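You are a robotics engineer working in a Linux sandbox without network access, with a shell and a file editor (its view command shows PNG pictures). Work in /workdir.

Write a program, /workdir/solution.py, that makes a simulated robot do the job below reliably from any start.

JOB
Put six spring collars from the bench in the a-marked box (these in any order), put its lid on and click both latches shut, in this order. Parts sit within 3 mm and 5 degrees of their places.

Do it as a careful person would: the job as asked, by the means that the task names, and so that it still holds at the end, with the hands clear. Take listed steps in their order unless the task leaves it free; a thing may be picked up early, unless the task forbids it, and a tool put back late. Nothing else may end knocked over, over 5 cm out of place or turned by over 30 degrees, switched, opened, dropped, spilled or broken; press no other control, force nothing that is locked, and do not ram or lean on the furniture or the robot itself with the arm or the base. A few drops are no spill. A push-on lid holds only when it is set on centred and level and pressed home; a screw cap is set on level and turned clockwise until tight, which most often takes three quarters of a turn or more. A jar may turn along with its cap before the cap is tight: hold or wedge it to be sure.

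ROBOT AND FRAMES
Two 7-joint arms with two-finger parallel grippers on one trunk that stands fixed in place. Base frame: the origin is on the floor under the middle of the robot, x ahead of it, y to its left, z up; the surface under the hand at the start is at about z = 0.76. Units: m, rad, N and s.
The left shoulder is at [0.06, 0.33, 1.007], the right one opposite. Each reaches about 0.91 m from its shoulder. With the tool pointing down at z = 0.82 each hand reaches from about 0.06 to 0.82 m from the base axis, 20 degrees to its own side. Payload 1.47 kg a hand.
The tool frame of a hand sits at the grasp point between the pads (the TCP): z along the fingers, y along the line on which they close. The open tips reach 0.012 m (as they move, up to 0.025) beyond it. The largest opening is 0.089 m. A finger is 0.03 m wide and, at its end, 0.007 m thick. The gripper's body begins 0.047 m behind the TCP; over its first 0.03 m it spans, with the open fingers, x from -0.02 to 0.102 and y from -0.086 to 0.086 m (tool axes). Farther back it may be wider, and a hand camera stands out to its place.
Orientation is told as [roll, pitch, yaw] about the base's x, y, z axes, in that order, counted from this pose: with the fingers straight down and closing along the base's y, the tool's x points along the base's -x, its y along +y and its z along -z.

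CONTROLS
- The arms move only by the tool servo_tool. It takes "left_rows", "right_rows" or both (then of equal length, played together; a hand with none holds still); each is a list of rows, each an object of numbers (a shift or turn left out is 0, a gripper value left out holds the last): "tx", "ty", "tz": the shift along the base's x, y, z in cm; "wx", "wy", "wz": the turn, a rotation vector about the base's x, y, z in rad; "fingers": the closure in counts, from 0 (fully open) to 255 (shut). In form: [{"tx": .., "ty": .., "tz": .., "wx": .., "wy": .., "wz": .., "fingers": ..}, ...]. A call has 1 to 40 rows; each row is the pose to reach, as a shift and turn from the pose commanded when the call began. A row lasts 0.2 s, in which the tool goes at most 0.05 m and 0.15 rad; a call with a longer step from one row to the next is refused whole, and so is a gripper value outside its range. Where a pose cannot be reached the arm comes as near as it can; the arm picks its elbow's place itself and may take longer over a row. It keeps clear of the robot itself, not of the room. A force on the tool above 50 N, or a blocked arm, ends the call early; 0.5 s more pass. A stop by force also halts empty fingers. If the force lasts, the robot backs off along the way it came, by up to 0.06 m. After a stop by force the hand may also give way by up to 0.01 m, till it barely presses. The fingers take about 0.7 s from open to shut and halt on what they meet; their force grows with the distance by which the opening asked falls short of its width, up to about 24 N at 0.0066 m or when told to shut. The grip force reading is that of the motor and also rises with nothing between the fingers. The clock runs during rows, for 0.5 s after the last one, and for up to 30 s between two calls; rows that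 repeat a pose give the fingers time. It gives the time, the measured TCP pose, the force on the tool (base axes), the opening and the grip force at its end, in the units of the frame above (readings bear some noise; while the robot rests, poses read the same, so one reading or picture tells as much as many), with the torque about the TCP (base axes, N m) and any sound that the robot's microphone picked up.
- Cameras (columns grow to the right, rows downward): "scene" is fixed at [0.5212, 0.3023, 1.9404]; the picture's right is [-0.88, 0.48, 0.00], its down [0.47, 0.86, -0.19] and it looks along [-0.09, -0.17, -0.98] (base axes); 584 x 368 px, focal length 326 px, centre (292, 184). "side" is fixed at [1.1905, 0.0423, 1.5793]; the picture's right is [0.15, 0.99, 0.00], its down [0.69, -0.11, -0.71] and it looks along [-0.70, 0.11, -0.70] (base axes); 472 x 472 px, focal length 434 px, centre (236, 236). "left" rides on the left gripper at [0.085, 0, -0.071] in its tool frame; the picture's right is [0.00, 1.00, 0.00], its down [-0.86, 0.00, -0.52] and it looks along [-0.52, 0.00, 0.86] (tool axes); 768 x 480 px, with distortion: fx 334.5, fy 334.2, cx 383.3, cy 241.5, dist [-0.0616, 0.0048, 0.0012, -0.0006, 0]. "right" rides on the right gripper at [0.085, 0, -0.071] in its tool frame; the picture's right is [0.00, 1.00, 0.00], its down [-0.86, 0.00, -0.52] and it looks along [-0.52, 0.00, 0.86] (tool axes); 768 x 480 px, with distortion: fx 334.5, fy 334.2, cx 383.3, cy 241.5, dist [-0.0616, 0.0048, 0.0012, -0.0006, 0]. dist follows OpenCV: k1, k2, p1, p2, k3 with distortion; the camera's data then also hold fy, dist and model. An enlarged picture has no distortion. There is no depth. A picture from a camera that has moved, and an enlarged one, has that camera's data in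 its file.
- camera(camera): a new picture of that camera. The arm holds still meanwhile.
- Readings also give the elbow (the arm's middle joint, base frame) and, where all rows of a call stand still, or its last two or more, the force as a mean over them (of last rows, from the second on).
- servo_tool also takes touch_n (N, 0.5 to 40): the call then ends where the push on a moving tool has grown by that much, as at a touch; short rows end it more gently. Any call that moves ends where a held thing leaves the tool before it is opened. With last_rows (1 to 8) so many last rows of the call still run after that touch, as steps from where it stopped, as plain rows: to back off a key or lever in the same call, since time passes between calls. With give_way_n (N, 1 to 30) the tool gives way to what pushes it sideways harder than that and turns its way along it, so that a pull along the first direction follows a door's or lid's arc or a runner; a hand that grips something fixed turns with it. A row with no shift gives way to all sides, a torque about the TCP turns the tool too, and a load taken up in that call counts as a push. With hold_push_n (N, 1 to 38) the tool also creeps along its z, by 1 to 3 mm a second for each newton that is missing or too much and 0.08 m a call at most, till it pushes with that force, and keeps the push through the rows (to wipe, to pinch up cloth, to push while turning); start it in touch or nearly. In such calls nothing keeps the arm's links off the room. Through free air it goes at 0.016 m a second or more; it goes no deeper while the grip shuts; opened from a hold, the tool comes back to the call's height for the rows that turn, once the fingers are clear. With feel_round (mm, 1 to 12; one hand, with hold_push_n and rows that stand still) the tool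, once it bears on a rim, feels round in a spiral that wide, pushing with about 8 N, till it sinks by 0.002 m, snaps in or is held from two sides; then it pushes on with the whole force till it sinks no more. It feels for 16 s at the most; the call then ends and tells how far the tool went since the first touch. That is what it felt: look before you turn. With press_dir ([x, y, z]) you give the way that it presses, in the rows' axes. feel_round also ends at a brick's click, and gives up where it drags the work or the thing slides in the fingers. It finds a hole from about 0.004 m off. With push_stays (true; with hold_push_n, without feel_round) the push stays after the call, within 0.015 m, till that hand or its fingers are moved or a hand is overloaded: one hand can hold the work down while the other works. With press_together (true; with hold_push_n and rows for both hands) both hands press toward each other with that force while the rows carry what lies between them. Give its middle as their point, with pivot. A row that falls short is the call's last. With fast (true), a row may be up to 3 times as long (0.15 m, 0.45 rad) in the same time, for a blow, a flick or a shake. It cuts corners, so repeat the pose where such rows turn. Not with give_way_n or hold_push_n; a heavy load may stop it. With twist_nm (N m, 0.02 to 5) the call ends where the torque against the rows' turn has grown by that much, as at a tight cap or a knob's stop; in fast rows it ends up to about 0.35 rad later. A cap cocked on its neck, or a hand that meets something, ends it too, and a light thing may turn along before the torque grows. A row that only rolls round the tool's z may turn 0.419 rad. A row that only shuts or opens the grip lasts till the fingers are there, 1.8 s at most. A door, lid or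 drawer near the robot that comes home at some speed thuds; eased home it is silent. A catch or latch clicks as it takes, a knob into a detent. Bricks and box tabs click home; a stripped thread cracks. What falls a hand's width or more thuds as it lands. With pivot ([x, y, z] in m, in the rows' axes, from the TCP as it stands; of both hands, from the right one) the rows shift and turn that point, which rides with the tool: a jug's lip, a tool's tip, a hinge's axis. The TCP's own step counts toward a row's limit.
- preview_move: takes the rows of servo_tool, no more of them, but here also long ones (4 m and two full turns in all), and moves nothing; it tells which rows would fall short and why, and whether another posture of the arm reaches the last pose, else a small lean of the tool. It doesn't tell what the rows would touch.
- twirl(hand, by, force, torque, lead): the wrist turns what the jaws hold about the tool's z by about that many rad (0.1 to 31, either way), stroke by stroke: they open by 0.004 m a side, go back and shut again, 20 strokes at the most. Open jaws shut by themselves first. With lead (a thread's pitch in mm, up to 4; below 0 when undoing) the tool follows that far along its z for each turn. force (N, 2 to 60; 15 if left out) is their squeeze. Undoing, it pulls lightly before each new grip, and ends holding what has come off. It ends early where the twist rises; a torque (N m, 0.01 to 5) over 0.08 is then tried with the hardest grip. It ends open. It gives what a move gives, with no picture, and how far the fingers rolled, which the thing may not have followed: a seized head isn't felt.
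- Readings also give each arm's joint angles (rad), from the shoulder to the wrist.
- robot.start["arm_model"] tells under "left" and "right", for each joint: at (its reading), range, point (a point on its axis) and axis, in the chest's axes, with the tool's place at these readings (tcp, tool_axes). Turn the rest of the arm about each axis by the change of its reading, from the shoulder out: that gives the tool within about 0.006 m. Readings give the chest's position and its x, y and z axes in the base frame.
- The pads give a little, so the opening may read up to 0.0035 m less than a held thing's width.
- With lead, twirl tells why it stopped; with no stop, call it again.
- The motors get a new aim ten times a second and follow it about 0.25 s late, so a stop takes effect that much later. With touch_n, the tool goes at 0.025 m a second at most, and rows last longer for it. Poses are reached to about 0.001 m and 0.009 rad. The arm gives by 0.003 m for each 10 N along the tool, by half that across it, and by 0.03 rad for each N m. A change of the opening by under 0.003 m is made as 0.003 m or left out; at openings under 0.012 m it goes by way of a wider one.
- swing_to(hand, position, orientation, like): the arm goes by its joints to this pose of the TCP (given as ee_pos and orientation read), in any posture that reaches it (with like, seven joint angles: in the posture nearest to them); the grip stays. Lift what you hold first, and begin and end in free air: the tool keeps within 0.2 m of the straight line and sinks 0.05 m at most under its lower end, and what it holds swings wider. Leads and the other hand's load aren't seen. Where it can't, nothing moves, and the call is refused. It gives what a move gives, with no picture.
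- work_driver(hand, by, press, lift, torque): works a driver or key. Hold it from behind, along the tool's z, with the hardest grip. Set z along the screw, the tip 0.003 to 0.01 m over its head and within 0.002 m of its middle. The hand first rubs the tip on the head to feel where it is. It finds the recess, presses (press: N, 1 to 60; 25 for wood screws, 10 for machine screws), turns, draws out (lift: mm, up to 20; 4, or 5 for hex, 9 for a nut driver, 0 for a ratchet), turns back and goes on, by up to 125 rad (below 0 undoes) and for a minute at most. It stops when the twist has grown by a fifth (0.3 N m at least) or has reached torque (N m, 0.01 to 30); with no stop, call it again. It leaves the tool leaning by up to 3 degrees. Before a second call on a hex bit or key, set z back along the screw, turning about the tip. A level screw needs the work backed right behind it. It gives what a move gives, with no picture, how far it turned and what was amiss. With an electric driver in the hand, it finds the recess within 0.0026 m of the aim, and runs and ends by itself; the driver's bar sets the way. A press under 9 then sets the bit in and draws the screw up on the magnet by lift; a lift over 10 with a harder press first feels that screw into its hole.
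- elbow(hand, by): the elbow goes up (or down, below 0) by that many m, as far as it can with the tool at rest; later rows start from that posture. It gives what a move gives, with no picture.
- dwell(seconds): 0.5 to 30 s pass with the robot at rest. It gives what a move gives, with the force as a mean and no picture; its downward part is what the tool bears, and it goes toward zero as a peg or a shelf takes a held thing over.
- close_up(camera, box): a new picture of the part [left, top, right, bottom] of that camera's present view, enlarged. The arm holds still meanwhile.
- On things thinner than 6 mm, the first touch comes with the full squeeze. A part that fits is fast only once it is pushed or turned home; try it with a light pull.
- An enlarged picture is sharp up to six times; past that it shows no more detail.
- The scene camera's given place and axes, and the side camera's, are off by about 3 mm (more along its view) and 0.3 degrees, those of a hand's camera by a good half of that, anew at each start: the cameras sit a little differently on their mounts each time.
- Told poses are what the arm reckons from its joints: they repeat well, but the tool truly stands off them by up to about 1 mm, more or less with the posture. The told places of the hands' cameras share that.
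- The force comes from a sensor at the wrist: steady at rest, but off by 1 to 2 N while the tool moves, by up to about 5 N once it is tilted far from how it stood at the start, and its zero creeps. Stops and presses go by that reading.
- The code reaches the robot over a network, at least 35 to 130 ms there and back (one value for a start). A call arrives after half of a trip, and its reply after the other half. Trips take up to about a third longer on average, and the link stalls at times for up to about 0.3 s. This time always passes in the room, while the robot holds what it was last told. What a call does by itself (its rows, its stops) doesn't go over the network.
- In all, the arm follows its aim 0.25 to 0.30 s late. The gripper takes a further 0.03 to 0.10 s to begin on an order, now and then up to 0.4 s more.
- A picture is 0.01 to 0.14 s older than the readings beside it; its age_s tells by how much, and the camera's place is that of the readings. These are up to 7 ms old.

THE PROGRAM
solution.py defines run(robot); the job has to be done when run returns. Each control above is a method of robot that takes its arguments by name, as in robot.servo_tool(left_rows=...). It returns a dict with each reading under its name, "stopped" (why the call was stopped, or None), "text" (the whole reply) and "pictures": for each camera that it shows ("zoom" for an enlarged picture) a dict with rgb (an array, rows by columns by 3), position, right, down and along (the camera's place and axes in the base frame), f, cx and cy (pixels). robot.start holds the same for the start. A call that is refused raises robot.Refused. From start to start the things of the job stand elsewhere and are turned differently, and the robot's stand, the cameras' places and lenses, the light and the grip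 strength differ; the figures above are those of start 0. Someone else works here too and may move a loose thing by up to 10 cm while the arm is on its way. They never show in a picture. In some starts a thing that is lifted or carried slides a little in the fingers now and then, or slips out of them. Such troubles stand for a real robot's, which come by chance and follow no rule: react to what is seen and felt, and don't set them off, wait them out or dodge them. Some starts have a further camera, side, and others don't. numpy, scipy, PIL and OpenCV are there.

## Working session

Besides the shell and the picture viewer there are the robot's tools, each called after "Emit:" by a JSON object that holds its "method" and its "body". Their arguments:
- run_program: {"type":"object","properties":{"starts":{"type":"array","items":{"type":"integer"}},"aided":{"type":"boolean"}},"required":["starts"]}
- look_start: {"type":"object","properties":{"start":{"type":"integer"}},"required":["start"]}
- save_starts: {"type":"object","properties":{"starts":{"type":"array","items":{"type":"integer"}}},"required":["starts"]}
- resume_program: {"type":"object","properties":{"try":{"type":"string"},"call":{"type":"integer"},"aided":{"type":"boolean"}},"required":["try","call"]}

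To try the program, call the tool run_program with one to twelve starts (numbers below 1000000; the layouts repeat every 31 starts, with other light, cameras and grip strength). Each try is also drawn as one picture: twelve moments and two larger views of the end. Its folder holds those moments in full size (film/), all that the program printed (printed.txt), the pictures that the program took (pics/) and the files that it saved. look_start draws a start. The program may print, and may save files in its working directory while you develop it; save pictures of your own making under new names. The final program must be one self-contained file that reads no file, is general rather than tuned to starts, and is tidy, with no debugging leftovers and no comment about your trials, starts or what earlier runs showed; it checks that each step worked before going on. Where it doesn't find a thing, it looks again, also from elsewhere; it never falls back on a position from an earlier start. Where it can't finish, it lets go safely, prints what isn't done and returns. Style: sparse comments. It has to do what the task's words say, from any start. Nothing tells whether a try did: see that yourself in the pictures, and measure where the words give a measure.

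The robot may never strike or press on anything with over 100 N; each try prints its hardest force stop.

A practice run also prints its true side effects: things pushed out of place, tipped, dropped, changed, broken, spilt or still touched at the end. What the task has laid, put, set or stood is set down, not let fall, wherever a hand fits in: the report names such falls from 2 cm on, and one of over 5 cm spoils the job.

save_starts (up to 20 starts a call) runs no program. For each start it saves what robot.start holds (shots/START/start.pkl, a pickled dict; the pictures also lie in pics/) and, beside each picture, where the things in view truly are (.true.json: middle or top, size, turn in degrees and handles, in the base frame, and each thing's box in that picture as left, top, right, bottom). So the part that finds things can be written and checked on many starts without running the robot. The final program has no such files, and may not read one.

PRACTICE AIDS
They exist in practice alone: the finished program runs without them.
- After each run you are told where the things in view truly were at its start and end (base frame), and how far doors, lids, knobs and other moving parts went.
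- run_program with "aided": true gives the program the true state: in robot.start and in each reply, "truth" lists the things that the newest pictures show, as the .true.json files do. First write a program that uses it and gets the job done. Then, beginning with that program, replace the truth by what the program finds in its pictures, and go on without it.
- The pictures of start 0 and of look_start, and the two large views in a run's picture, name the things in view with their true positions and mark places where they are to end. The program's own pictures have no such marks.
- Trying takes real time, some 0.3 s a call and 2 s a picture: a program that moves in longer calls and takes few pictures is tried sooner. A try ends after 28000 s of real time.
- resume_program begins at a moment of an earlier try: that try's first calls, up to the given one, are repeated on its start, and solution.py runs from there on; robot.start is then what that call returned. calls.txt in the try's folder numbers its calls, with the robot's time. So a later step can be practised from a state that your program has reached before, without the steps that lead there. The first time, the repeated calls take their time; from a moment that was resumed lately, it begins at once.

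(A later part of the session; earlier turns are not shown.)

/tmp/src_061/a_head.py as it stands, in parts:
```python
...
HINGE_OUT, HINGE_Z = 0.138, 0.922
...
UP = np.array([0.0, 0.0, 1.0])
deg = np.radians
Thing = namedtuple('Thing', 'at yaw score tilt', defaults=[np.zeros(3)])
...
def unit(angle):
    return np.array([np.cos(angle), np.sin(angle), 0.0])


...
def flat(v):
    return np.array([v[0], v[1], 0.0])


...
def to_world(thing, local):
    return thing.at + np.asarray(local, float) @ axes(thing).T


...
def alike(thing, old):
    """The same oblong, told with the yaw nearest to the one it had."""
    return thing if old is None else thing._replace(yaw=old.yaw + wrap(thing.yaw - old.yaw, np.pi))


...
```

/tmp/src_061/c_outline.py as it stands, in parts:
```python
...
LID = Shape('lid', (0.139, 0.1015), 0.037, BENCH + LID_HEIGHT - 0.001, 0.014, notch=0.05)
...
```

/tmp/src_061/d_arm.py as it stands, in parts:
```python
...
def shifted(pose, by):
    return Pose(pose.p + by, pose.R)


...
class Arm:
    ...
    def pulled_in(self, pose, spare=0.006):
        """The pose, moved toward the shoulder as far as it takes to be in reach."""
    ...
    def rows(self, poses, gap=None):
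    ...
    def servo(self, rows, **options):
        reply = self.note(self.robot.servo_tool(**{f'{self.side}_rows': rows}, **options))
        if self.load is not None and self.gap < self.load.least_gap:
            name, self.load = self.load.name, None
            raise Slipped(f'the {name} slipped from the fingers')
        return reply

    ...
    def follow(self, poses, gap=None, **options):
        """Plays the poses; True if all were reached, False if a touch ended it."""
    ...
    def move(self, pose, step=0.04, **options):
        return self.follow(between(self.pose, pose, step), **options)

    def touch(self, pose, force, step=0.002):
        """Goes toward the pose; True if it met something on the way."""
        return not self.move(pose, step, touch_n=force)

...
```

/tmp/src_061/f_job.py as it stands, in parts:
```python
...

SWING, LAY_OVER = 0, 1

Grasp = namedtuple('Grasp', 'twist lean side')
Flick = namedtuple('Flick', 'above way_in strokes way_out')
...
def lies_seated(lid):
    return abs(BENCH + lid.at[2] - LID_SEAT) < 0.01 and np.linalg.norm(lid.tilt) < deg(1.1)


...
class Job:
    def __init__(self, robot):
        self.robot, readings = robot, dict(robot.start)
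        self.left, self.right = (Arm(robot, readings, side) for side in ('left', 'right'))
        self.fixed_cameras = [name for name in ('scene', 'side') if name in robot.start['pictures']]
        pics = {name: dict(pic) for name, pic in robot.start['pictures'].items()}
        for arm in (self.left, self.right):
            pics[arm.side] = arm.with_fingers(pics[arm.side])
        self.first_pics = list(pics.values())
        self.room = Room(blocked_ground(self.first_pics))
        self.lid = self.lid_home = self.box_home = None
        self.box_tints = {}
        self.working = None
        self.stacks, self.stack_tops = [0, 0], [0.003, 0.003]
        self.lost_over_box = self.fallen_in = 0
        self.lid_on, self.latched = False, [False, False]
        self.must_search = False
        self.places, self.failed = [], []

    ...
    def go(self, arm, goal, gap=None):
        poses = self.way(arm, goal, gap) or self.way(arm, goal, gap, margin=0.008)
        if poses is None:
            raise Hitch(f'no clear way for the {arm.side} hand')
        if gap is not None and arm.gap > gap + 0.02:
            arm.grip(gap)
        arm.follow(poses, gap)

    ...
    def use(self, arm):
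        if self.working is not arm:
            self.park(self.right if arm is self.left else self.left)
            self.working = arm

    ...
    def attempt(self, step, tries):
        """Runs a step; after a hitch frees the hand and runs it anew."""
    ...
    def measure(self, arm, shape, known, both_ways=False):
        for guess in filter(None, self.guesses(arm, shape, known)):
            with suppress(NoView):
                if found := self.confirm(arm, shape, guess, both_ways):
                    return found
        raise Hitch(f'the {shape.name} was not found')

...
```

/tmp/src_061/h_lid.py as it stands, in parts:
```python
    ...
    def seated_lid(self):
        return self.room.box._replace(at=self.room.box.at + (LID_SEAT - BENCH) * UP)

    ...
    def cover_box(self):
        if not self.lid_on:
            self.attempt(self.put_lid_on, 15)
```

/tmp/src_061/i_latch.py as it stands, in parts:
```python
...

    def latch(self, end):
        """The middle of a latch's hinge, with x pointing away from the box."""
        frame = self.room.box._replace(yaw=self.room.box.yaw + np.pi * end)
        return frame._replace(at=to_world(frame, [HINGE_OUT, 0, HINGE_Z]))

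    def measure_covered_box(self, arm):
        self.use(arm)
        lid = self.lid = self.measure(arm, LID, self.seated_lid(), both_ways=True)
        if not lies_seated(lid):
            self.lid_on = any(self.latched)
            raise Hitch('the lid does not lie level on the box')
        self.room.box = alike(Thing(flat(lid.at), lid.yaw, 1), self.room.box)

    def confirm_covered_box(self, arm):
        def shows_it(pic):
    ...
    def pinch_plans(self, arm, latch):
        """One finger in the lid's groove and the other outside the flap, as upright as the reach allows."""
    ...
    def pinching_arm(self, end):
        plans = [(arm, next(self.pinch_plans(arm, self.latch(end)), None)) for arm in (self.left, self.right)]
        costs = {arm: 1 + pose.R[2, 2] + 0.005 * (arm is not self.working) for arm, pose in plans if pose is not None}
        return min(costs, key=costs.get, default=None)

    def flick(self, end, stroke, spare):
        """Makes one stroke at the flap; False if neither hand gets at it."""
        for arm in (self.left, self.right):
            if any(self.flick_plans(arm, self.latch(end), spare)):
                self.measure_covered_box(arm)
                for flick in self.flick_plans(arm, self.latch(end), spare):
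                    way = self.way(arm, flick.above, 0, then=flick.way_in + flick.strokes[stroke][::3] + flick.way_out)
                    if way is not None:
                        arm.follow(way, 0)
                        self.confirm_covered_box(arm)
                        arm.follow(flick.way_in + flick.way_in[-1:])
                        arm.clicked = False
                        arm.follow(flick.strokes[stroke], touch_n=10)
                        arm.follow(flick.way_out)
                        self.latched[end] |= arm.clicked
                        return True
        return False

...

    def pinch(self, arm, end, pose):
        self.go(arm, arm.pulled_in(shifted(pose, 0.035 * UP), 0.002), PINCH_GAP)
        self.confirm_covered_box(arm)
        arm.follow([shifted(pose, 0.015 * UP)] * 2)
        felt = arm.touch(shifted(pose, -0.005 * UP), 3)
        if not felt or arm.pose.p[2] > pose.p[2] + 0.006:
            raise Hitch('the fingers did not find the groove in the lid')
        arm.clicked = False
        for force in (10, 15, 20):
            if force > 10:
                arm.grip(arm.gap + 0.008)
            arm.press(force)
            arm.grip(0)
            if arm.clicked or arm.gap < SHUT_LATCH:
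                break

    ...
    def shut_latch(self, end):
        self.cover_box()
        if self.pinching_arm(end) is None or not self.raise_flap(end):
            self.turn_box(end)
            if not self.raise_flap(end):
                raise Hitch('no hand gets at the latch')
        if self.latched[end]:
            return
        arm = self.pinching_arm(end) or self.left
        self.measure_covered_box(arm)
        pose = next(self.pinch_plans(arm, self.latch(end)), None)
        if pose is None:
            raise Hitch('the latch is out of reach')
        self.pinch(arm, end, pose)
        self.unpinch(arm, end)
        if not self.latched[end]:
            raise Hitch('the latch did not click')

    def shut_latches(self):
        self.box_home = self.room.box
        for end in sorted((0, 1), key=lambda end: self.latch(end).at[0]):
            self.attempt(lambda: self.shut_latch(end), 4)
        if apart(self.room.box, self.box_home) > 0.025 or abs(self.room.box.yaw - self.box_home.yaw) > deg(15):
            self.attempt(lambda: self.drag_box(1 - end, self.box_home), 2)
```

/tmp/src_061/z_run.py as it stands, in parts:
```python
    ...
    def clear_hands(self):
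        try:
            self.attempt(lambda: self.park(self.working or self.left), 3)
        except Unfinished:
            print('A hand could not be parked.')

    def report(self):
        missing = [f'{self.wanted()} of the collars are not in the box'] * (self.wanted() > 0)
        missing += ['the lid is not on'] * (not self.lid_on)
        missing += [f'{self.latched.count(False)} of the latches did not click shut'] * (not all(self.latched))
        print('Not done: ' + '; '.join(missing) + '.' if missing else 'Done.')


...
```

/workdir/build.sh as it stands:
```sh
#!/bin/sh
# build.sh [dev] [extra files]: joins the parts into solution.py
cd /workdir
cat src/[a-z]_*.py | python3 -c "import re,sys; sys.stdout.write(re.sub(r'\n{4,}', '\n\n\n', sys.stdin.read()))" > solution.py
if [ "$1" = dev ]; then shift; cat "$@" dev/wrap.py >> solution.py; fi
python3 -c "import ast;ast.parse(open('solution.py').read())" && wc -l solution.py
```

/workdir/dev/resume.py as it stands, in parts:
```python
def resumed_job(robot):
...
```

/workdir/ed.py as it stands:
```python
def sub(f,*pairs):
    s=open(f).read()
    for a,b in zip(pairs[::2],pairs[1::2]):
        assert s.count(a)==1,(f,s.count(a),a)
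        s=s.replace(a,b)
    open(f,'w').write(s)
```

```bash
cd /workdir; python - <<'EOF'
from ed import sub
sub('src/f_job.py', "        self.lid_on, self.latched = False, [False, False]\n",
"        self.lid_on, self.latched, self.flap_over = False, [False, False], [False, False]\n",
"SWING, LAY_OVER = 0, 1\n", "SWING, LAY_OVER = 0, 1\nVIEW_REACH = 0.68\n")
sub('src/i_latch.py', '''    def latch(self, end):
        """The middle of a latch's hinge, with x pointing away from the box."""
        frame = self.room.box._replace(yaw=self.room.box.yaw + np.pi * end)
        return frame._replace(at=to_world(frame, [HINGE_OUT, 0, HINGE_Z]))

    def measure_covered_box(self, arm):
        self.use(arm)
        lid = self.lid = self.measure(arm, LID, self.seated_lid(), both_ways=True)
''', '''    def latch(self, end, box=None, out=0.0):
        """The middle of a latch's hinge, with x pointing away from the box."""
        box = box or self.room.box
        frame = box._replace(yaw=box.yaw + np.pi * end)
        return frame._replace(at=to_world(frame, [HINGE_OUT + out, 0, HINGE_Z]))

    def box_under(self, lid):
        return alike(Thing(flat(lid.at), lid.yaw, 1), self.room.box)

    def measure_covered_box(self, arm):
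        """Measures with the hand that is to work, unless that can't get over the box."""
        def distance(arm):
            return np.linalg.norm(flat(self.room.box.at - arm.shoulder))
        viewer = arm if distance(arm) < VIEW_REACH else min((self.left, self.right), key=distance)
        self.use(viewer)
        lid = self.lid = self.measure(viewer, LID, self.seated_lid(), both_ways=True)
''', '''        self.room.box = alike(Thing(flat(lid.at), lid.yaw, 1), self.room.box)

    def confirm''', '''        self.room.box = self.box_under(lid)
        self.use(arm)

    def confirm''', '''                        arm.clicked = False
                        arm.follow(flick.strokes''', '''                        arm.clicked, self.flap_over[end] = False, True
                        arm.follow(flick.strokes''',
'''    def pinch(self, arm, end, pose):
''', '''    def free_flap(self, end):
        """Drags the flap outward by its top, in case it has got under the raised lid."""
        arm, latch = self.pinching_arm(end) or self.left, self.latch(end, self.box_under(self.lid), 0.017)
        pose = next(self.pinch_plans(arm, latch), None)
        if pose is not None:
            self.use(arm)
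            self.go(arm, arm.pulled_in(shifted(pose, 0.035 * UP), 0.002), 0)
            arm.follow([shifted(pose, 0.022 * UP)] * 2)
            if arm.touch(shifted(pose, 0.003 * UP), 3):
                top, out = arm.pose, unit(latch.yaw)
                drag = [shifted(top, 0.016 * share * out - 0.005 * share**2 * UP) for share in np.linspace(0, 1, 12)]
                arm.servo(arm.rows([arm.pulled_in(pose, 0.0) for pose in drag]), hold_push_n=5)
            arm.move(arm.pulled_in(shifted(arm.pose, 0.03 * UP), 0.002))
        self.flap_over[end] = False

    def pinch(self, arm, end, pose):
''', '''        self.cover_box()
        if self.pinching_arm(end) is None''', '''        if self.flap_over[end] and not lies_seated(self.lid):
            self.free_flap(end)
        self.cover_box()
        if self.pinching_arm(end) is None''', "self.attempt(lambda: self.shut_latch(end), 4)", "self.attempt(lambda: self.shut_latch(end), 6)")
EOF
cat > dev/r_perch.py <<'EOF'
def run(robot):
    job = resumed_job(robot); arm = job.working = job.left
    job.room.box = Thing(np.array([0.45755, 0.11321, 0]), deg(136.94), 1); job.room.box_top = 0.941; job.lid_on = True
    job.lid_home = Thing(np.array([0.437, 0.416, 0]), deg(1), 1); job.lid = job.seated_lid(); job.flap_over = [True, False]
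    with suppress(Unfinished):
        job.shut_latches()
    job.clear_hands(); job.report()
EOF
./build.sh dev dev/resume.py dev/r_perch.py
cat > lg.sh <<'EOF'
#!/bin/sh
# lg.sh run [from] [count]: the spy log, shortened
sed -e 's/ q [-0-9. ]* ez [0-9.]*//' -e 's/<shut_latch[^ ]*//' -e 's/<put_lid_on<cover_box//' runs/$1/log.txt | grep -v "look_down\|raise_elbow\|resumed_job\|picture<" | cut -c1-200 | tail -n +${2:-1} | head -${3:-40}
EOF
chmod +x lg.sh
```

```text
1621 solution.py
```

Emit:
{"method": "resume_program", "body": {"try": "062_start215", "call": 176, "aided": true}}

```text
start 215: the program ran to its end; ended at 545 s after 142 calls; force stops 0; side effects: none; picture: runs/067_start215/film.png
truly, at the start (base frame, m): spring collar middle [0.36, -0.16, 0.771], turned 0.0 degrees; A-marked box top [0.456, 0.114, 0.763], turned 137.0 degrees; spring collar middle [0.667, -0.205, 0.771], turned -83.0 degrees; spring collar middle [0.36, -0.254, 0.771], turned -12.0 degrees; spring collar middle [0.521, -0.233, 0.771], turned -5.0 degrees; spring collar middle [0.373, -0.376, 0.771], turned 15.0 degrees; spring collar middle [0.644, -0.38, 0.771], turned 12.0 degrees; A-marked box middle [0.456, 0.114, 0.848], turned 137.0 degrees; A-marked box lid middle [0.437, 0.416, 0.768], turned 1.0 degrees; A-marked box rear latch middle [0.353, 0.21, 0.911], turned to 165.0 degrees (shut 0.0, open 165.0); grey latch tongue middle [0.346, 0.216, 0.904], turned to 0.0 degrees (shut 0.0, open 20.0); A-marked box front latch middle [0.559, 0.018, 0.911], turned to 165.0 degrees (shut 0.0, open 165.0); grey latch tongue middle [0.566, 0.012, 0.904], turned to 0.0 degrees (shut 0.0, open 20.0); collar grip middle [0.34, -0.174, 0.775], turned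 to -0.0 degrees (shut 0.0, open 40.0); collar grip middle [0.338, -0.263, 0.775], turned to -0.0 degrees (shut 0.0, open 40.0); collar grip middle [0.5, -0.246, 0.775], turned to -0.0 degrees (shut 0.0, open 40.0)
truly, at the end (base frame, m): A-marked box middle [0.456, 0.113, 0.848], turned 136.0 degrees; A-marked box lid middle [0.457, 0.113, 0.933], turned -44.0 degrees; red gym shorts middle [0.402, 0.666, 0.79], its own corners (two of the hem, then the upper outer ends) [[0.358, 0.554, 0.785], [0.331, 0.668, 0.761], [0.478, 0.702, 0.762], [0.378, 0.532, 0.767]], the middle of its top edge [0.525, 0.632, 0.776], 19% lying open; A-marked box rear latch middle [0.356, 0.209, 0.933], turned to -0.0 degrees (shut 0.0, open 165.0); grey latch tongue middle [0.361, 0.203, 0.943], turned to -0.0 degrees (shut 0.0, open 20.0)
truly, parts that move: A-marked box rear latch turns from 0 (shut) to 165 (open) degrees: 165 at the start, -0 to 165 on the way, -0 at the end; grey latch tongue turns from 0 (shut) to 20 (open) degrees: 0 at the start, 0 to 0 on the way, 0 at the end; A-marked box front latch turns from 0 (shut) to 165 (open) degrees: 165 at the start, -0 to 165 on the way, -0 at the end; grey latch tongue turns from 0 (shut) to 20 (open) degrees: 0 at the start, 0 to 0 on the way, 0 at the end; collar grip turns from 0 (shut) to 40 (open) degrees: -0 at the start, -0 to -0 on the way, -0 at the end; collar grip turns from 0 (shut) to 40 (open) degrees: -0 at the start, -0 to -0 on the way, -0 at the end; collar grip turns from 0 (shut) to 40 (open) degrees: -0 at the start, -0 to -0 on the way, -0 at the end; grey latch tongue turns from 0 (shut) to 20 (open) degrees: -0.4 at the start, -0.4 to -0.4 on the way, -0.4 at the end
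the lid does not lie level on the box; trying again
Done.
```

```bash
cd /workdir && ./build.sh && wc -l solution.py && awk 'length>120' solution.py; python -m pyflakes solution.py; ./lg.sh 067_start215 | tail -60
```

```text
1542 solution.py
1542 solution.py
start [('BOX', 0.454, 0.115, 0.848, 136.0, 0), ('LID', 0.455, 0.115, 0.938, -44.0, 2), ('rear', 11.4), ('front', 164.9)]
 ## the lid does not lie level on the box; trying again
14 336.7 go<free_flap l 8 [0.3492, 0.2177, 0.9928] F [0.4, 0.1, 0.4] gap 0.0   
15 337.7 free_flap l 2 [0.3493, 0.2163, 0.9807] F [0.7, -0.3, 0.6] gap 0.0   
16 340.1 touch<free_flap l 10 [0.3494, 0.2165, 0.9685] F [0.3, 0.0, 1.2] gap 0.0 TOUCH  
      truth ('rear', 11.0)
17 343.1 free_flap l 12 [0.337, 0.2282, 0.959] F [0.1, 0.1, 1.7] gap 0.0   
      truth ('LID', 0.455, 0.114, 0.933, -44.0, 0) ('rear', 47.0)
18 343.9 free_flap l 1 [0.3372, 0.228, 0.9891] F [0.6, -0.2, 0.4] gap 0.0   
      truth ('rear', 46.9)
27 356.4 go<pick_lid l 12 [0.455, 0.114, 1.0004] F [0.6, -0.3, 1.0] gap 0.0308   
28 357.4 pick_lid l 2 [0.4558, 0.1151, 0.9712] F [0.3, -0.6, 0.8] gap 0.0308   
29 360.1 touch<pick_lid l 13 [0.456, 0.1141, 0.9605] F [0.8, 0.0, 1.3] gap 0.0308 TOUCH  
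30 360.9 grip<pick_lid l 1 [0.4561, 0.114, 0.9605] F [0.9, -0.2, 1.1] gap 0.0308   
31 362.4 press<pick_lid l 5 [0.4572, 0.1142, 0.9584] F [0.4, 0.1, 8.1] gap 0.0311   
32 364.0 grip<pick_lid l 1 [0.4568, 0.1138, 0.9585] F [-1.6, 0.6, 9.5] gap 0.0269   
33 365.4 grip<pick_lid l 1 [0.4567, 0.1136, 0.9594] F [0.6, -0.4, 3.1] gap 0.0308   
34 367.0 press<pick_lid l 5 [0.4577, 0.1134, 0.9581] F [0.2, 0.4, 8.4] gap 0.0311   
35 368.2 grip<pick_lid l 1 [0.4575, 0.1131, 0.9586] F [-0.7, 0.6, 9.4] gap 0.0269   
36 370.0 carry_lid l 6 [0.4588, 0.1123, 0.9944] F [0.4, -0.1, -0.3] gap 0.0269   
      truth ('LID', 0.456, 0.114, 0.961, -43.0, 0)
37 370.8 carry_lid l 1 [0.4594, 0.1118, 1.0004] F [0.4, -0.3, -0.6] gap 0.0269   
      truth ('LID', 0.457, 0.114, 0.967, -43.0, 0)
38 374.0 touch<seat_lid l 16 [0.4579, 0.1118, 0.9679] F [-0.3, 0.6, 0.5] gap 0.0269 TOUCH  
      truth ('LID', 0.456, 0.114, 0.941, -43.0, 1)
39 375.6 press<seat_lid l 5 [0.4586, 0.1116, 0.9632] F [-4.1, 3.2, 9.1] gap 0.0269   
      truth ('LID', 0.456, 0.114, 0.938, -43.0, 2)
40 379.6 press<seat_lid l 17 [0.4574, 0.1112, 0.9583] F [-6.1, 2.6, 8.8] gap 0.0269   
      truth ('LID', 0.456, 0.113, 0.933, -43.0, 0)
41 381.6 grip l 1 [0.4575, 0.1113, 0.9598] F [0.8, -0.2, 2.7] gap 0.0328   
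42 382.8 rise l 3 [0.4587, 0.1116, 0.9916] F [0.8, -0.1, 0.7] gap 0.0328   
43 383.6 rise l 1 [0.4577, 0.1108, 0.9967] F [0.8, -0.5, 0.7] gap 0.0328   
55 400.6 flick<raise_flap l 21 [0.3902, 0.2836, 1.0071] F [0.5, -0.5, -0.6] gap 0.0   
56 402.6 flick<raise_flap l 7 [0.3811, 0.323, 0.9771] F [1.1, -0.7, -0.8] gap 0.0   
58 405.4 flick<raise_flap l 10 [0.3752, 0.2649, 0.8876] F [1.1, -0.4, -0.5] gap 0.0   
59 408.5 flick<raise_flap l 12 [0.367, 0.2729, 0.9307] F [1.0, -0.4, -0.8] gap 0.0   
60 409.5 flick<raise_flap l 2 [0.3597, 0.279, 0.9814] F [0.8, -0.4, -1.1] gap 0.0   
70 425.7 flick<raise_flap l 21 [0.3898, 0.2838, 1.0075] F [0.8, -0.3, -0.3] gap 0.0   
71 427.7 flick<raise_flap l 7 [0.3809, 0.3234, 0.9775] F [1.2, -0.4, -0.7] gap 0.0   
73 430.4 flick<raise_flap l 10 [0.3756, 0.2653, 0.8871] F [1.0, -0.5, -0.8] gap 0.0   
python3.13: No module named pyflakes
```

```bash
cd /workdir && cat src/i_latch.py src/z_run.py
```

```text
    # -------- latches

    def latch(self, end, box=None, out=0.0):
        """The middle of a latch's hinge, with x pointing away from the box."""
        box = box or self.room.box
        frame = box._replace(yaw=box.yaw + np.pi * end)
        return frame._replace(at=to_world(frame, [HINGE_OUT + out, 0, HINGE_Z]))

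    def box_under(self, lid):
        return alike(Thing(flat(lid.at), lid.yaw, 1), self.room.box)

    def measure_covered_box(self, arm):
        """Measures with the hand that is to work, unless that can't get over the box."""
        def distance(arm):
            return np.linalg.norm(flat(self.room.box.at - arm.shoulder))
        viewer = arm if distance(arm) < VIEW_REACH else min((self.left, self.right), key=distance)
        self.use(viewer)
        lid = self.lid = self.measure(viewer, LID, self.seated_lid(), both_ways=True)
        if not lies_seated(lid):
            self.lid_on = any(self.latched)
            raise Hitch('the lid does not lie level on the box')
        self.room.box = self.box_under(lid)
        self.use(arm)

    def confirm_covered_box(self, arm):
        def shows_it(pic):
            fit = fit_outline(pic, LID, self.seated_lid(), share=0.3)
            return fit.score > 0.4 and apart(fit, self.seated_lid()) < 0.013
        if not (shows_it(arm.picture()) or any(map(shows_it, self.fixed_pictures()))):
            raise Hitch('the box is not where it should be')

    def flick_at(self, latch, side, lean):
        """The edge of the shut fingertips swings the flap out by its end, or gets behind it and lays it over."""
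        R = attitude(latch.yaw + np.pi + side, lean)
        edge = R @ [0.015, 0.007 * np.clip(4 * side, -1, 1), tip_reach(0)]
        along = np.clip(side, -1, 1) * (FLAP_HALF - 0.01)

        def edge_at(out, up):
            return Pose(to_world(latch, [out, along, up]) - edge, R)

        def arc(radius, *angles):
            return [edge_at(radius * np.sin(a), -radius * np.cos(a)) for a in deg(np.linspace(*angles))]
        under = edge_at(0.006, -0.034)
        back = shifted(under, 0.006 * unit(latch.yaw) - 0.06 * R[:, 2])
        above = at_height(shifted(back, 0.006 * unit(latch.yaw)), under.p[2] + 0.09)
        swing = [edge_at(0.005, -0.029), edge_at(0.005, -0.025), *arc(FLAP_END, 25, 120, 10)]
        lay_over = [edge_at(0.012, -0.019), edge_at(0.012, -0.015), *arc(FLAP_BACK, 55, 172, 9)]
        return Flick(above, between(above, back, 0.02) + between(back, under, 0.015), (swing, lay_over),
                     [edge_at(0.027, 0.014), edge_at(0.027, 0.06)])

    def flick_plans(self, arm, latch, spare):
        options = itertools.product(deg([0, 15, -15, 30, -30, 45, -45, 55, -55, 63, -63]), deg([60, 67, 53, 75]))
        for side, lean in sorted(options, key=lambda option: abs(option[0]) + 8 * abs(option[1] - deg(60))):
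            flick = self.flick_at(latch, side, lean)
            poses = [flick.above, *flick.way_in, *flick.strokes[SWING][1::2], *flick.strokes[LAY_OVER][:6],
                     *flick.way_out]
            if all(arm.reaches(pose, spare) and arm.spare(pose) < 0.3 for pose in poses):
                points = np.vstack([pose.p + SHUT_HAND @ pose.R.T for pose in poses])
                if (self.room.box_distance(points, flaps=False).min() > 0.004
                        and self.room.block_distance(points).min() > 0.02
                        and self.room.link_clearance(arm, poses) > 0.02):
                    yield flick

    def pinch_plans(self, arm, latch):
        """One finger in the lid's groove and the other outside the flap, as upright as the reach allows."""
        for lean in deg([0, 8, -8, 16, -16, 24, -24]):
            aim = flat(to_world(latch, [-0.007, 0, 0])) + (GROOVE + 0.015 * abs(np.sin(lean))) * UP
            attitudes = [attitude(latch.yaw + side, lean) for side in deg([90, -90])]
            poses = [Pose(aim - tip_reach(PINCH_GAP) * R[:, 2], R) for R in attitudes]
            for pose in sorted(poses, key=lambda pose: abs(arm.posture(pose)[1])):
                if arm.reaches(shifted(pose, 0.015 * UP), 0.005):
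                    yield pose

    def pinching_arm(self, end):
        plans = [(arm, next(self.pinch_plans(arm, self.latch(end)), None)) for arm in (self.left, self.right)]
        costs = {arm: 1 + pose.R[2, 2] + 0.005 * (arm is not self.working) for arm, pose in plans if pose is not None}
        return min(costs, key=costs.get, default=None)

    def flick(self, end, stroke, spare):
        """Makes one stroke at the flap; False if neither hand gets at it."""
        for arm in (self.left, self.right):
            if any(self.flick_plans(arm, self.latch(end), spare)):
                self.measure_covered_box(arm)
                for flick in self.flick_plans(arm, self.latch(end), spare):
                    way = self.way(arm, flick.above, 0, then=flick.way_in + flick.strokes[stroke][::3] + flick.way_out)
                    if way is not None:
                        arm.follow(way, 0)
                        self.confirm_covered_box(arm)
                        arm.follow(flick.way_in + flick.way_in[-1:])
                        arm.clicked, self.flap_over[end] = False, True
                        arm.follow(flick.strokes[stroke], touch_n=10)
                        arm.follow(flick.way_out)
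                        self.latched[end] |= arm.clicked
                        return True
        return False

    def raise_flap(self, end):
        """A stiff hinge can jolt the lid out of its seat, so the lid is looked at between the two strokes."""
        return self.flick(end, SWING, 0.008) and self.flick(end, LAY_OVER, 0.004)

    def free_flap(self, end):
        """Drags the flap outward by its top, in case it has got under the raised lid."""
        arm, latch = self.pinching_arm(end) or self.left, self.latch(end, self.box_under(self.lid), 0.017)
        pose = next(self.pinch_plans(arm, latch), None)
        if pose is not None:
            self.use(arm)
            self.go(arm, arm.pulled_in(shifted(pose, 0.035 * UP), 0.002), 0)
            arm.follow([shifted(pose, 0.022 * UP)] * 2)
            if arm.touch(shifted(pose, 0.003 * UP), 3):
                top, out = arm.pose, unit(latch.yaw)
                drag = [shifted(top, 0.016 * share * out - 0.005 * share**2 * UP) for share in np.linspace(0, 1, 12)]
                arm.servo(arm.rows([arm.pulled_in(pose, 0.0) for pose in drag]), hold_push_n=5)
            arm.move(arm.pulled_in(shifted(arm.pose, 0.03 * UP), 0.002))
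        self.flap_over[end] = False

    def pinch(self, arm, end, pose):
        self.go(arm, arm.pulled_in(shifted(pose, 0.035 * UP), 0.002), PINCH_GAP)
        self.confirm_covered_box(arm)
        arm.follow([shifted(pose, 0.015 * UP)] * 2)
        felt = arm.touch(shifted(pose, -0.005 * UP), 3)
        if not felt or arm.pose.p[2] > pose.p[2] + 0.006:
            raise Hitch('the fingers did not find the groove in the lid')
        arm.clicked = False
        for force in (10, 15, 20):
            if force > 10:
                arm.grip(arm.gap + 0.008)
            arm.press(force)
            arm.grip(0)
            if arm.clicked or arm.gap < SHUT_LATCH:
                break

    def unpinch(self, arm, end):
        arm.grip(max(arm.gap, 0.026) + 0.008)
        self.rise(arm)
        self.latched[end] |= arm.clicked

    def turn_box(self, end):
        """Turns and draws the box, by the least that lets a hand get at this latch."""
        box, home = self.room.box, self.box_home
        nearer = unit(bearing(self.left.shoulder - home.at))
        options = itertools.product(deg([0, 10, -10, 18, -18, 26, -26, 35, -35]), (0, 0.02, 0.04))
        for spin, pull in sorted(options, key=lambda option: abs(option[0]) + 8 * option[1]):
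            goal = self.room.box = Thing(home.at + pull * nearer, home.yaw + spin, 1)
            helps = (not np.allclose([*goal.at, goal.yaw], [*box.at, box.yaw], atol=0.012)
                     and self.pinching_arm(end) is not None
                     and any(any(self.flick_plans(arm, self.latch(end), 0.015)) for arm in (self.left, self.right)))
            self.room.box = box
            if helps:
                return self.drag_box(1 - end, goal._replace(yaw=goal.yaw + np.sign(spin) * deg(7)))
        raise Hitch('a latch is out of reach')

    def drag_box(self, end, goal):
        arm = self.pinching_arm(end) or self.left
        self.measure_covered_box(arm)
        box = self.room.box

        def carried(pose, share):
            spin = turn(UP * share * (goal.yaw - box.yaw))
            return Pose(box.at + share * (goal.at - box.at) + spin @ (pose.p - box.at), spin @ pose.R)
        pose = next((pose for pose in self.pinch_plans(arm, self.latch(end)) if arm.reaches(carried(pose, 1))), None)
        if pose is None:
            raise Hitch('the box is out of reach')
        self.pinch(arm, end, pose)
        arm.follow([carried(arm.pose, share) for share in np.linspace(0.1, 1, 10)], touch_n=25)
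        self.room.box = goal
        self.unpinch(arm, end)

    def shut_latch(self, end):
        if self.flap_over[end] and not lies_seated(self.lid):
            self.free_flap(end)
        self.cover_box()
        if self.pinching_arm(end) is None or not self.raise_flap(end):
            self.turn_box(end)
            if not self.raise_flap(end):
                raise Hitch('no hand gets at the latch')
        if self.latched[end]:
            return
        arm = self.pinching_arm(end) or self.left
        self.measure_covered_box(arm)
        pose = next(self.pinch_plans(arm, self.latch(end)), None)
        if pose is None:
            raise Hitch('the latch is out of reach')
        self.pinch(arm, end, pose)
        self.unpinch(arm, end)
        if not self.latched[end]:
            raise Hitch('the latch did not click')

    def shut_latches(self):
        self.box_home = self.room.box
        for end in sorted((0, 1), key=lambda end: self.latch(end).at[0]):
            self.attempt(lambda: self.shut_latch(end), 6)
        if apart(self.room.box, self.box_home) > 0.025 or abs(self.room.box.yaw - self.box_home.yaw) > deg(15):
            self.attempt(lambda: self.drag_box(1 - end, self.box_home), 2)

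    # -------- the end

    def clear_hands(self):
        try:
            self.attempt(lambda: self.park(self.working or self.left), 3)
        except Unfinished:
            print('A hand could not be parked.')

    def report(self):
        missing = [f'{self.wanted()} of the collars are not in the box'] * (self.wanted() > 0)
        missing += ['the lid is not on'] * (not self.lid_on)
        missing += [f'{self.latched.count(False)} of the latches did not click shut'] * (not all(self.latched))
        print('Not done: ' + '; '.join(missing) + '.' if missing else 'Done.')


def run(robot):
    job = Job(robot)
    with suppress(Unfinished):
        job.attempt(job.survey, 3)
        job.pack_collars()
        job.cover_box()
        job.shut_latches()
    job.clear_hands()
    job.report()
```

```bash
cd /workdir && cat src/h_lid.py
```

```text
    # -------- lid

    def leaning_lid(self, side, tilt):
        """About how the lid would stand against the box on that side."""
        box, out = self.room.box, unit(side)
        wall = (to_world(box, BOX.points) - box.at) @ out
        centre = box.at + (wall.max() + 0.1 * np.cos(tilt)) * out + (0.115 * np.sin(tilt) - 0.01) * UP
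        return Thing(centre, 0, 0, np.cross(UP, out) * tilt)

    def best_lid(self, arm, pic, rests):
        """The best fit near any of the rests that goes through neither box nor bench."""
        pic, fits = without_box(pic, self.box_tint(arm)), []
        for rest in rests:
            fit = self.vetted_lid(arm, pic, find_outline(pic, LID, rest, (0.1, 0.1), free=True))
            underside = lid_underside(fit)
            if fit.score > 0.6 and min(self.room.box_distance(underside).min(), underside[:, 2].min() - BENCH) > -0.025:
                fits.append(fit)
                if fit.score > 0.85:
                    break
        return best(fits) if fits else None

    def fallen_lid_guesses(self, arm):
        """Looks from above for the lid on the box or beside it, then aslant for one that stands steeply."""
        box = self.room.box
        side = bearing(self.lid_home.at - box.at)
        walls = sorted(box.yaw + deg(np.arange(0, 360, 45)), key=lambda wall: abs(wrap(wall - side)))[:4]
        rests = [Thing(box.at + 0.17 * UP, 0, 0), Thing(box.at + 0.28 * unit(side), 0, 0)]
        rests += [self.leaning_lid(wall, tilt) for wall in walls for tilt in deg([45, 25])]
        arm.move(arm.pulled_in(at_height(arm.pose, max(arm.pose.p[2], 1.08))))
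        yield self.best_lid(arm, self.look_down(arm, box.at + 0.1 * unit(side), 1.27), rests)
        rests = [self.leaning_lid(wall, tilt) for wall in walls for tilt in deg([72, 55, 38])]
        for view in (side, side - deg(40), side + deg(40)):
            with suppress(NoView):
                yield self.best_lid(arm, self.look_at(arm, LID, self.leaning_lid(view, deg(65))), rests)
        yield self.seated_lid()

    def seated_lid(self):
        return self.room.box._replace(at=self.room.box.at + (LID_SEAT - BENCH) * UP)

    def strap_grasp(self, arm, lid, goal):
        """A pinch clear of the box, with the least lean, then the least roll of the wrist here and at the goal."""
        def cost(grasp):
            poses = [strap_pose(thing, grasp) for thing in (lid, alike(goal, lid))]
            way_in = [shifted(poses[0], rise * UP) for rise in np.arange(0.02, 0.17, 0.02)]
            tight = self.room.clearance(arm, way_in, hand_body(STRAP_GAP), BENCH) < 0.01
            return tight, abs(grasp.lean), max(abs(arm.posture(pose)[1]) for pose in poses)
        grasps = [Grasp(twist, lean, 0) for twist in (0, np.pi) for lean in deg([0, 12, -12, 24, -24])]
        grasps = [grasp for grasp in grasps if arm.reaches(strap_pose(lid, grasp), 0.002 + 0.05 * abs(grasp.lean))]
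        if not grasps:
            raise Hitch('the lid is out of reach')
        return min(grasps, key=cost)

    def pick_lid(self, arm, lid, strap, home):
        """Pinches the strap in its finger wells; the first pinch centres it, so that the second goes deep."""
        back = -strap.R[:, 2]
        self.go(arm, arm.pulled_in(shifted(strap, 0.04 * back), 0.002), STRAP_GAP)
        for aside in (0, 0.002, -0.002):
            aim = shifted(strap, aside * strap.R[:, 1])
            arm.follow([shifted(aim, 0.012 * back)] * 2, STRAP_GAP)
            if not arm.touch(shifted(aim, -0.008 * back), 2, 0.0015):
                break
            for _ in range(2):
                arm.grip(STRAP_GAP)
                arm.press(10 if strap.R[2, 2] < -0.7 else 5)
                arm.grip(0)
                if not 0.0255 < arm.gap < 0.029:
                    break
            else:
                arm.load = Load('lid', in_tool(strap, lid_underside(lid, 0.01)), 0.018, home)
                return
            arm.move(shifted(arm.pose, 0.012 * back))
        raise Hitch('the fingers did not close on the strap')

    def lay_lid_flat(self, arm, lid):
        """Turns a leaning lid level with its foot just over the bench, so that it can only fall flatter."""
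        out, poses = unit(bearing(axes(lid)[:, 2])), [arm.pose]
        for share in np.linspace(0.1, 1, 10):
            R = turn(-share * lid.tilt) @ arm.pose.R
            underside = arm.load.points @ R.T
            pose = arm.pulled_in(at_height(Pose(poses[-1].p, R), BENCH + 0.008 - underside[:, 2].min()))
            for _ in range(40):
                if self.room.box_distance(pose.p + underside).min() < 0.02:
                    pose = arm.pulled_in(shifted(pose, 0.003 * out))
            poses.append(pose)
        if arm.follow(poses[1:], touch_n=8):
            arm.load = arm.load._replace(home=at_height(arm.pose, LID.top + OVER_STRAP))

    def carry_lid(self, arm, seat):
        """Straight up, round, and across without a pause: the thin strap gives little hold."""
        start, over = arm.pose, at_height(seat, 1.0)
        raised = at_height(start, over.p[2])
        if start.p[2] < RIM:
            raised = self.room.beside_box(raised, arm.load.points, 0.01)
        way = [at_height(raised, start.p[2] + 0.02), raised, raised, Pose(raised.p, seat.R), over]
        poses = [pose for a, b in zip([start] + way, way) for pose in between(a, b, 0.045)]
        arm.follow([arm.pulled_in(pose, 0.002) for pose in poses] + [over])

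    def seat_lid(self, arm, seat):
        """Presses the lid down; if it stays perched, rubs it round till it drops in."""
        if arm.touch(shifted(seat, -0.008 * UP), 3, 0.003) and arm.pose.p[2] < seat.p[2] + 0.012:
            for rub in (0, 0.003, 0.0045):
                arm.press(10, rub)
                if abs(arm.pose.p[2] - seat.p[2] + PRESSED_IN) < 0.003:
                    return
        raise Hitch('the lid did not drop into its seat')

    def put_lid_on(self):
        arm = self.left
        self.use(arm)
        lid = self.measure(arm, LID, self.lid, both_ways=True)
        self.lid, leaning = None, np.linalg.norm(lid.tilt) > deg(12)
        if self.lid_home is None or (lid.at[2] < 0.03 and not leaning):
            self.lid_home = Thing(flat(arm.pulled_in(strap_pose(lid, Grasp(0, 0, 0)), 0.02).p), lid.yaw, 1)
            self.measure_box(arm, both_ways=True)
        grasp = self.strap_grasp(arm, lid, self.lid_home if leaning else self.seated_lid())
        strap, seat, home = (strap_pose(alike(thing, lid), grasp) for thing in (lid, self.seated_lid(), self.lid_home))
        self.pick_lid(arm, lid, strap, home)
        if leaning:
            footed = lid_underside(lid)[:, 2].min() < BENCH + 0.02
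            arm.move(arm.pulled_in(shifted(arm.pose, (0.03 if footed else 0.06) * axes(lid)[:, 2]), 0.002), 0.01)
            if footed:
                self.lay_lid_flat(arm, lid)
        if leaning or grasp.lean:
            raise Hitch('the lid has to be laid flat and in easy reach first')
        along_strap = (arm.pose.p - strap.p) @ strap.R[:, 0]
        seat = shifted(seat, along_strap * seat.R[:, 0])
        self.carry_lid(arm, seat)
        self.seat_lid(arm, seat)
        arm.load = None
        arm.grip(0.033)
        self.room.box_top = LID_SEAT + LID_HEIGHT
        self.rise(arm)
        lid = self.lid = self.measure(arm, LID, self.seated_lid())
        if np.linalg.norm(flat(lid.at - self.room.box.at)) > 0.008 or not lies_seated(lid):
            raise Hitch('the lid does not lie level on the box')
        self.lid_on = True

    def cover_box(self):
        if not self.lid_on:
            self.attempt(self.put_lid_on, 15)
```

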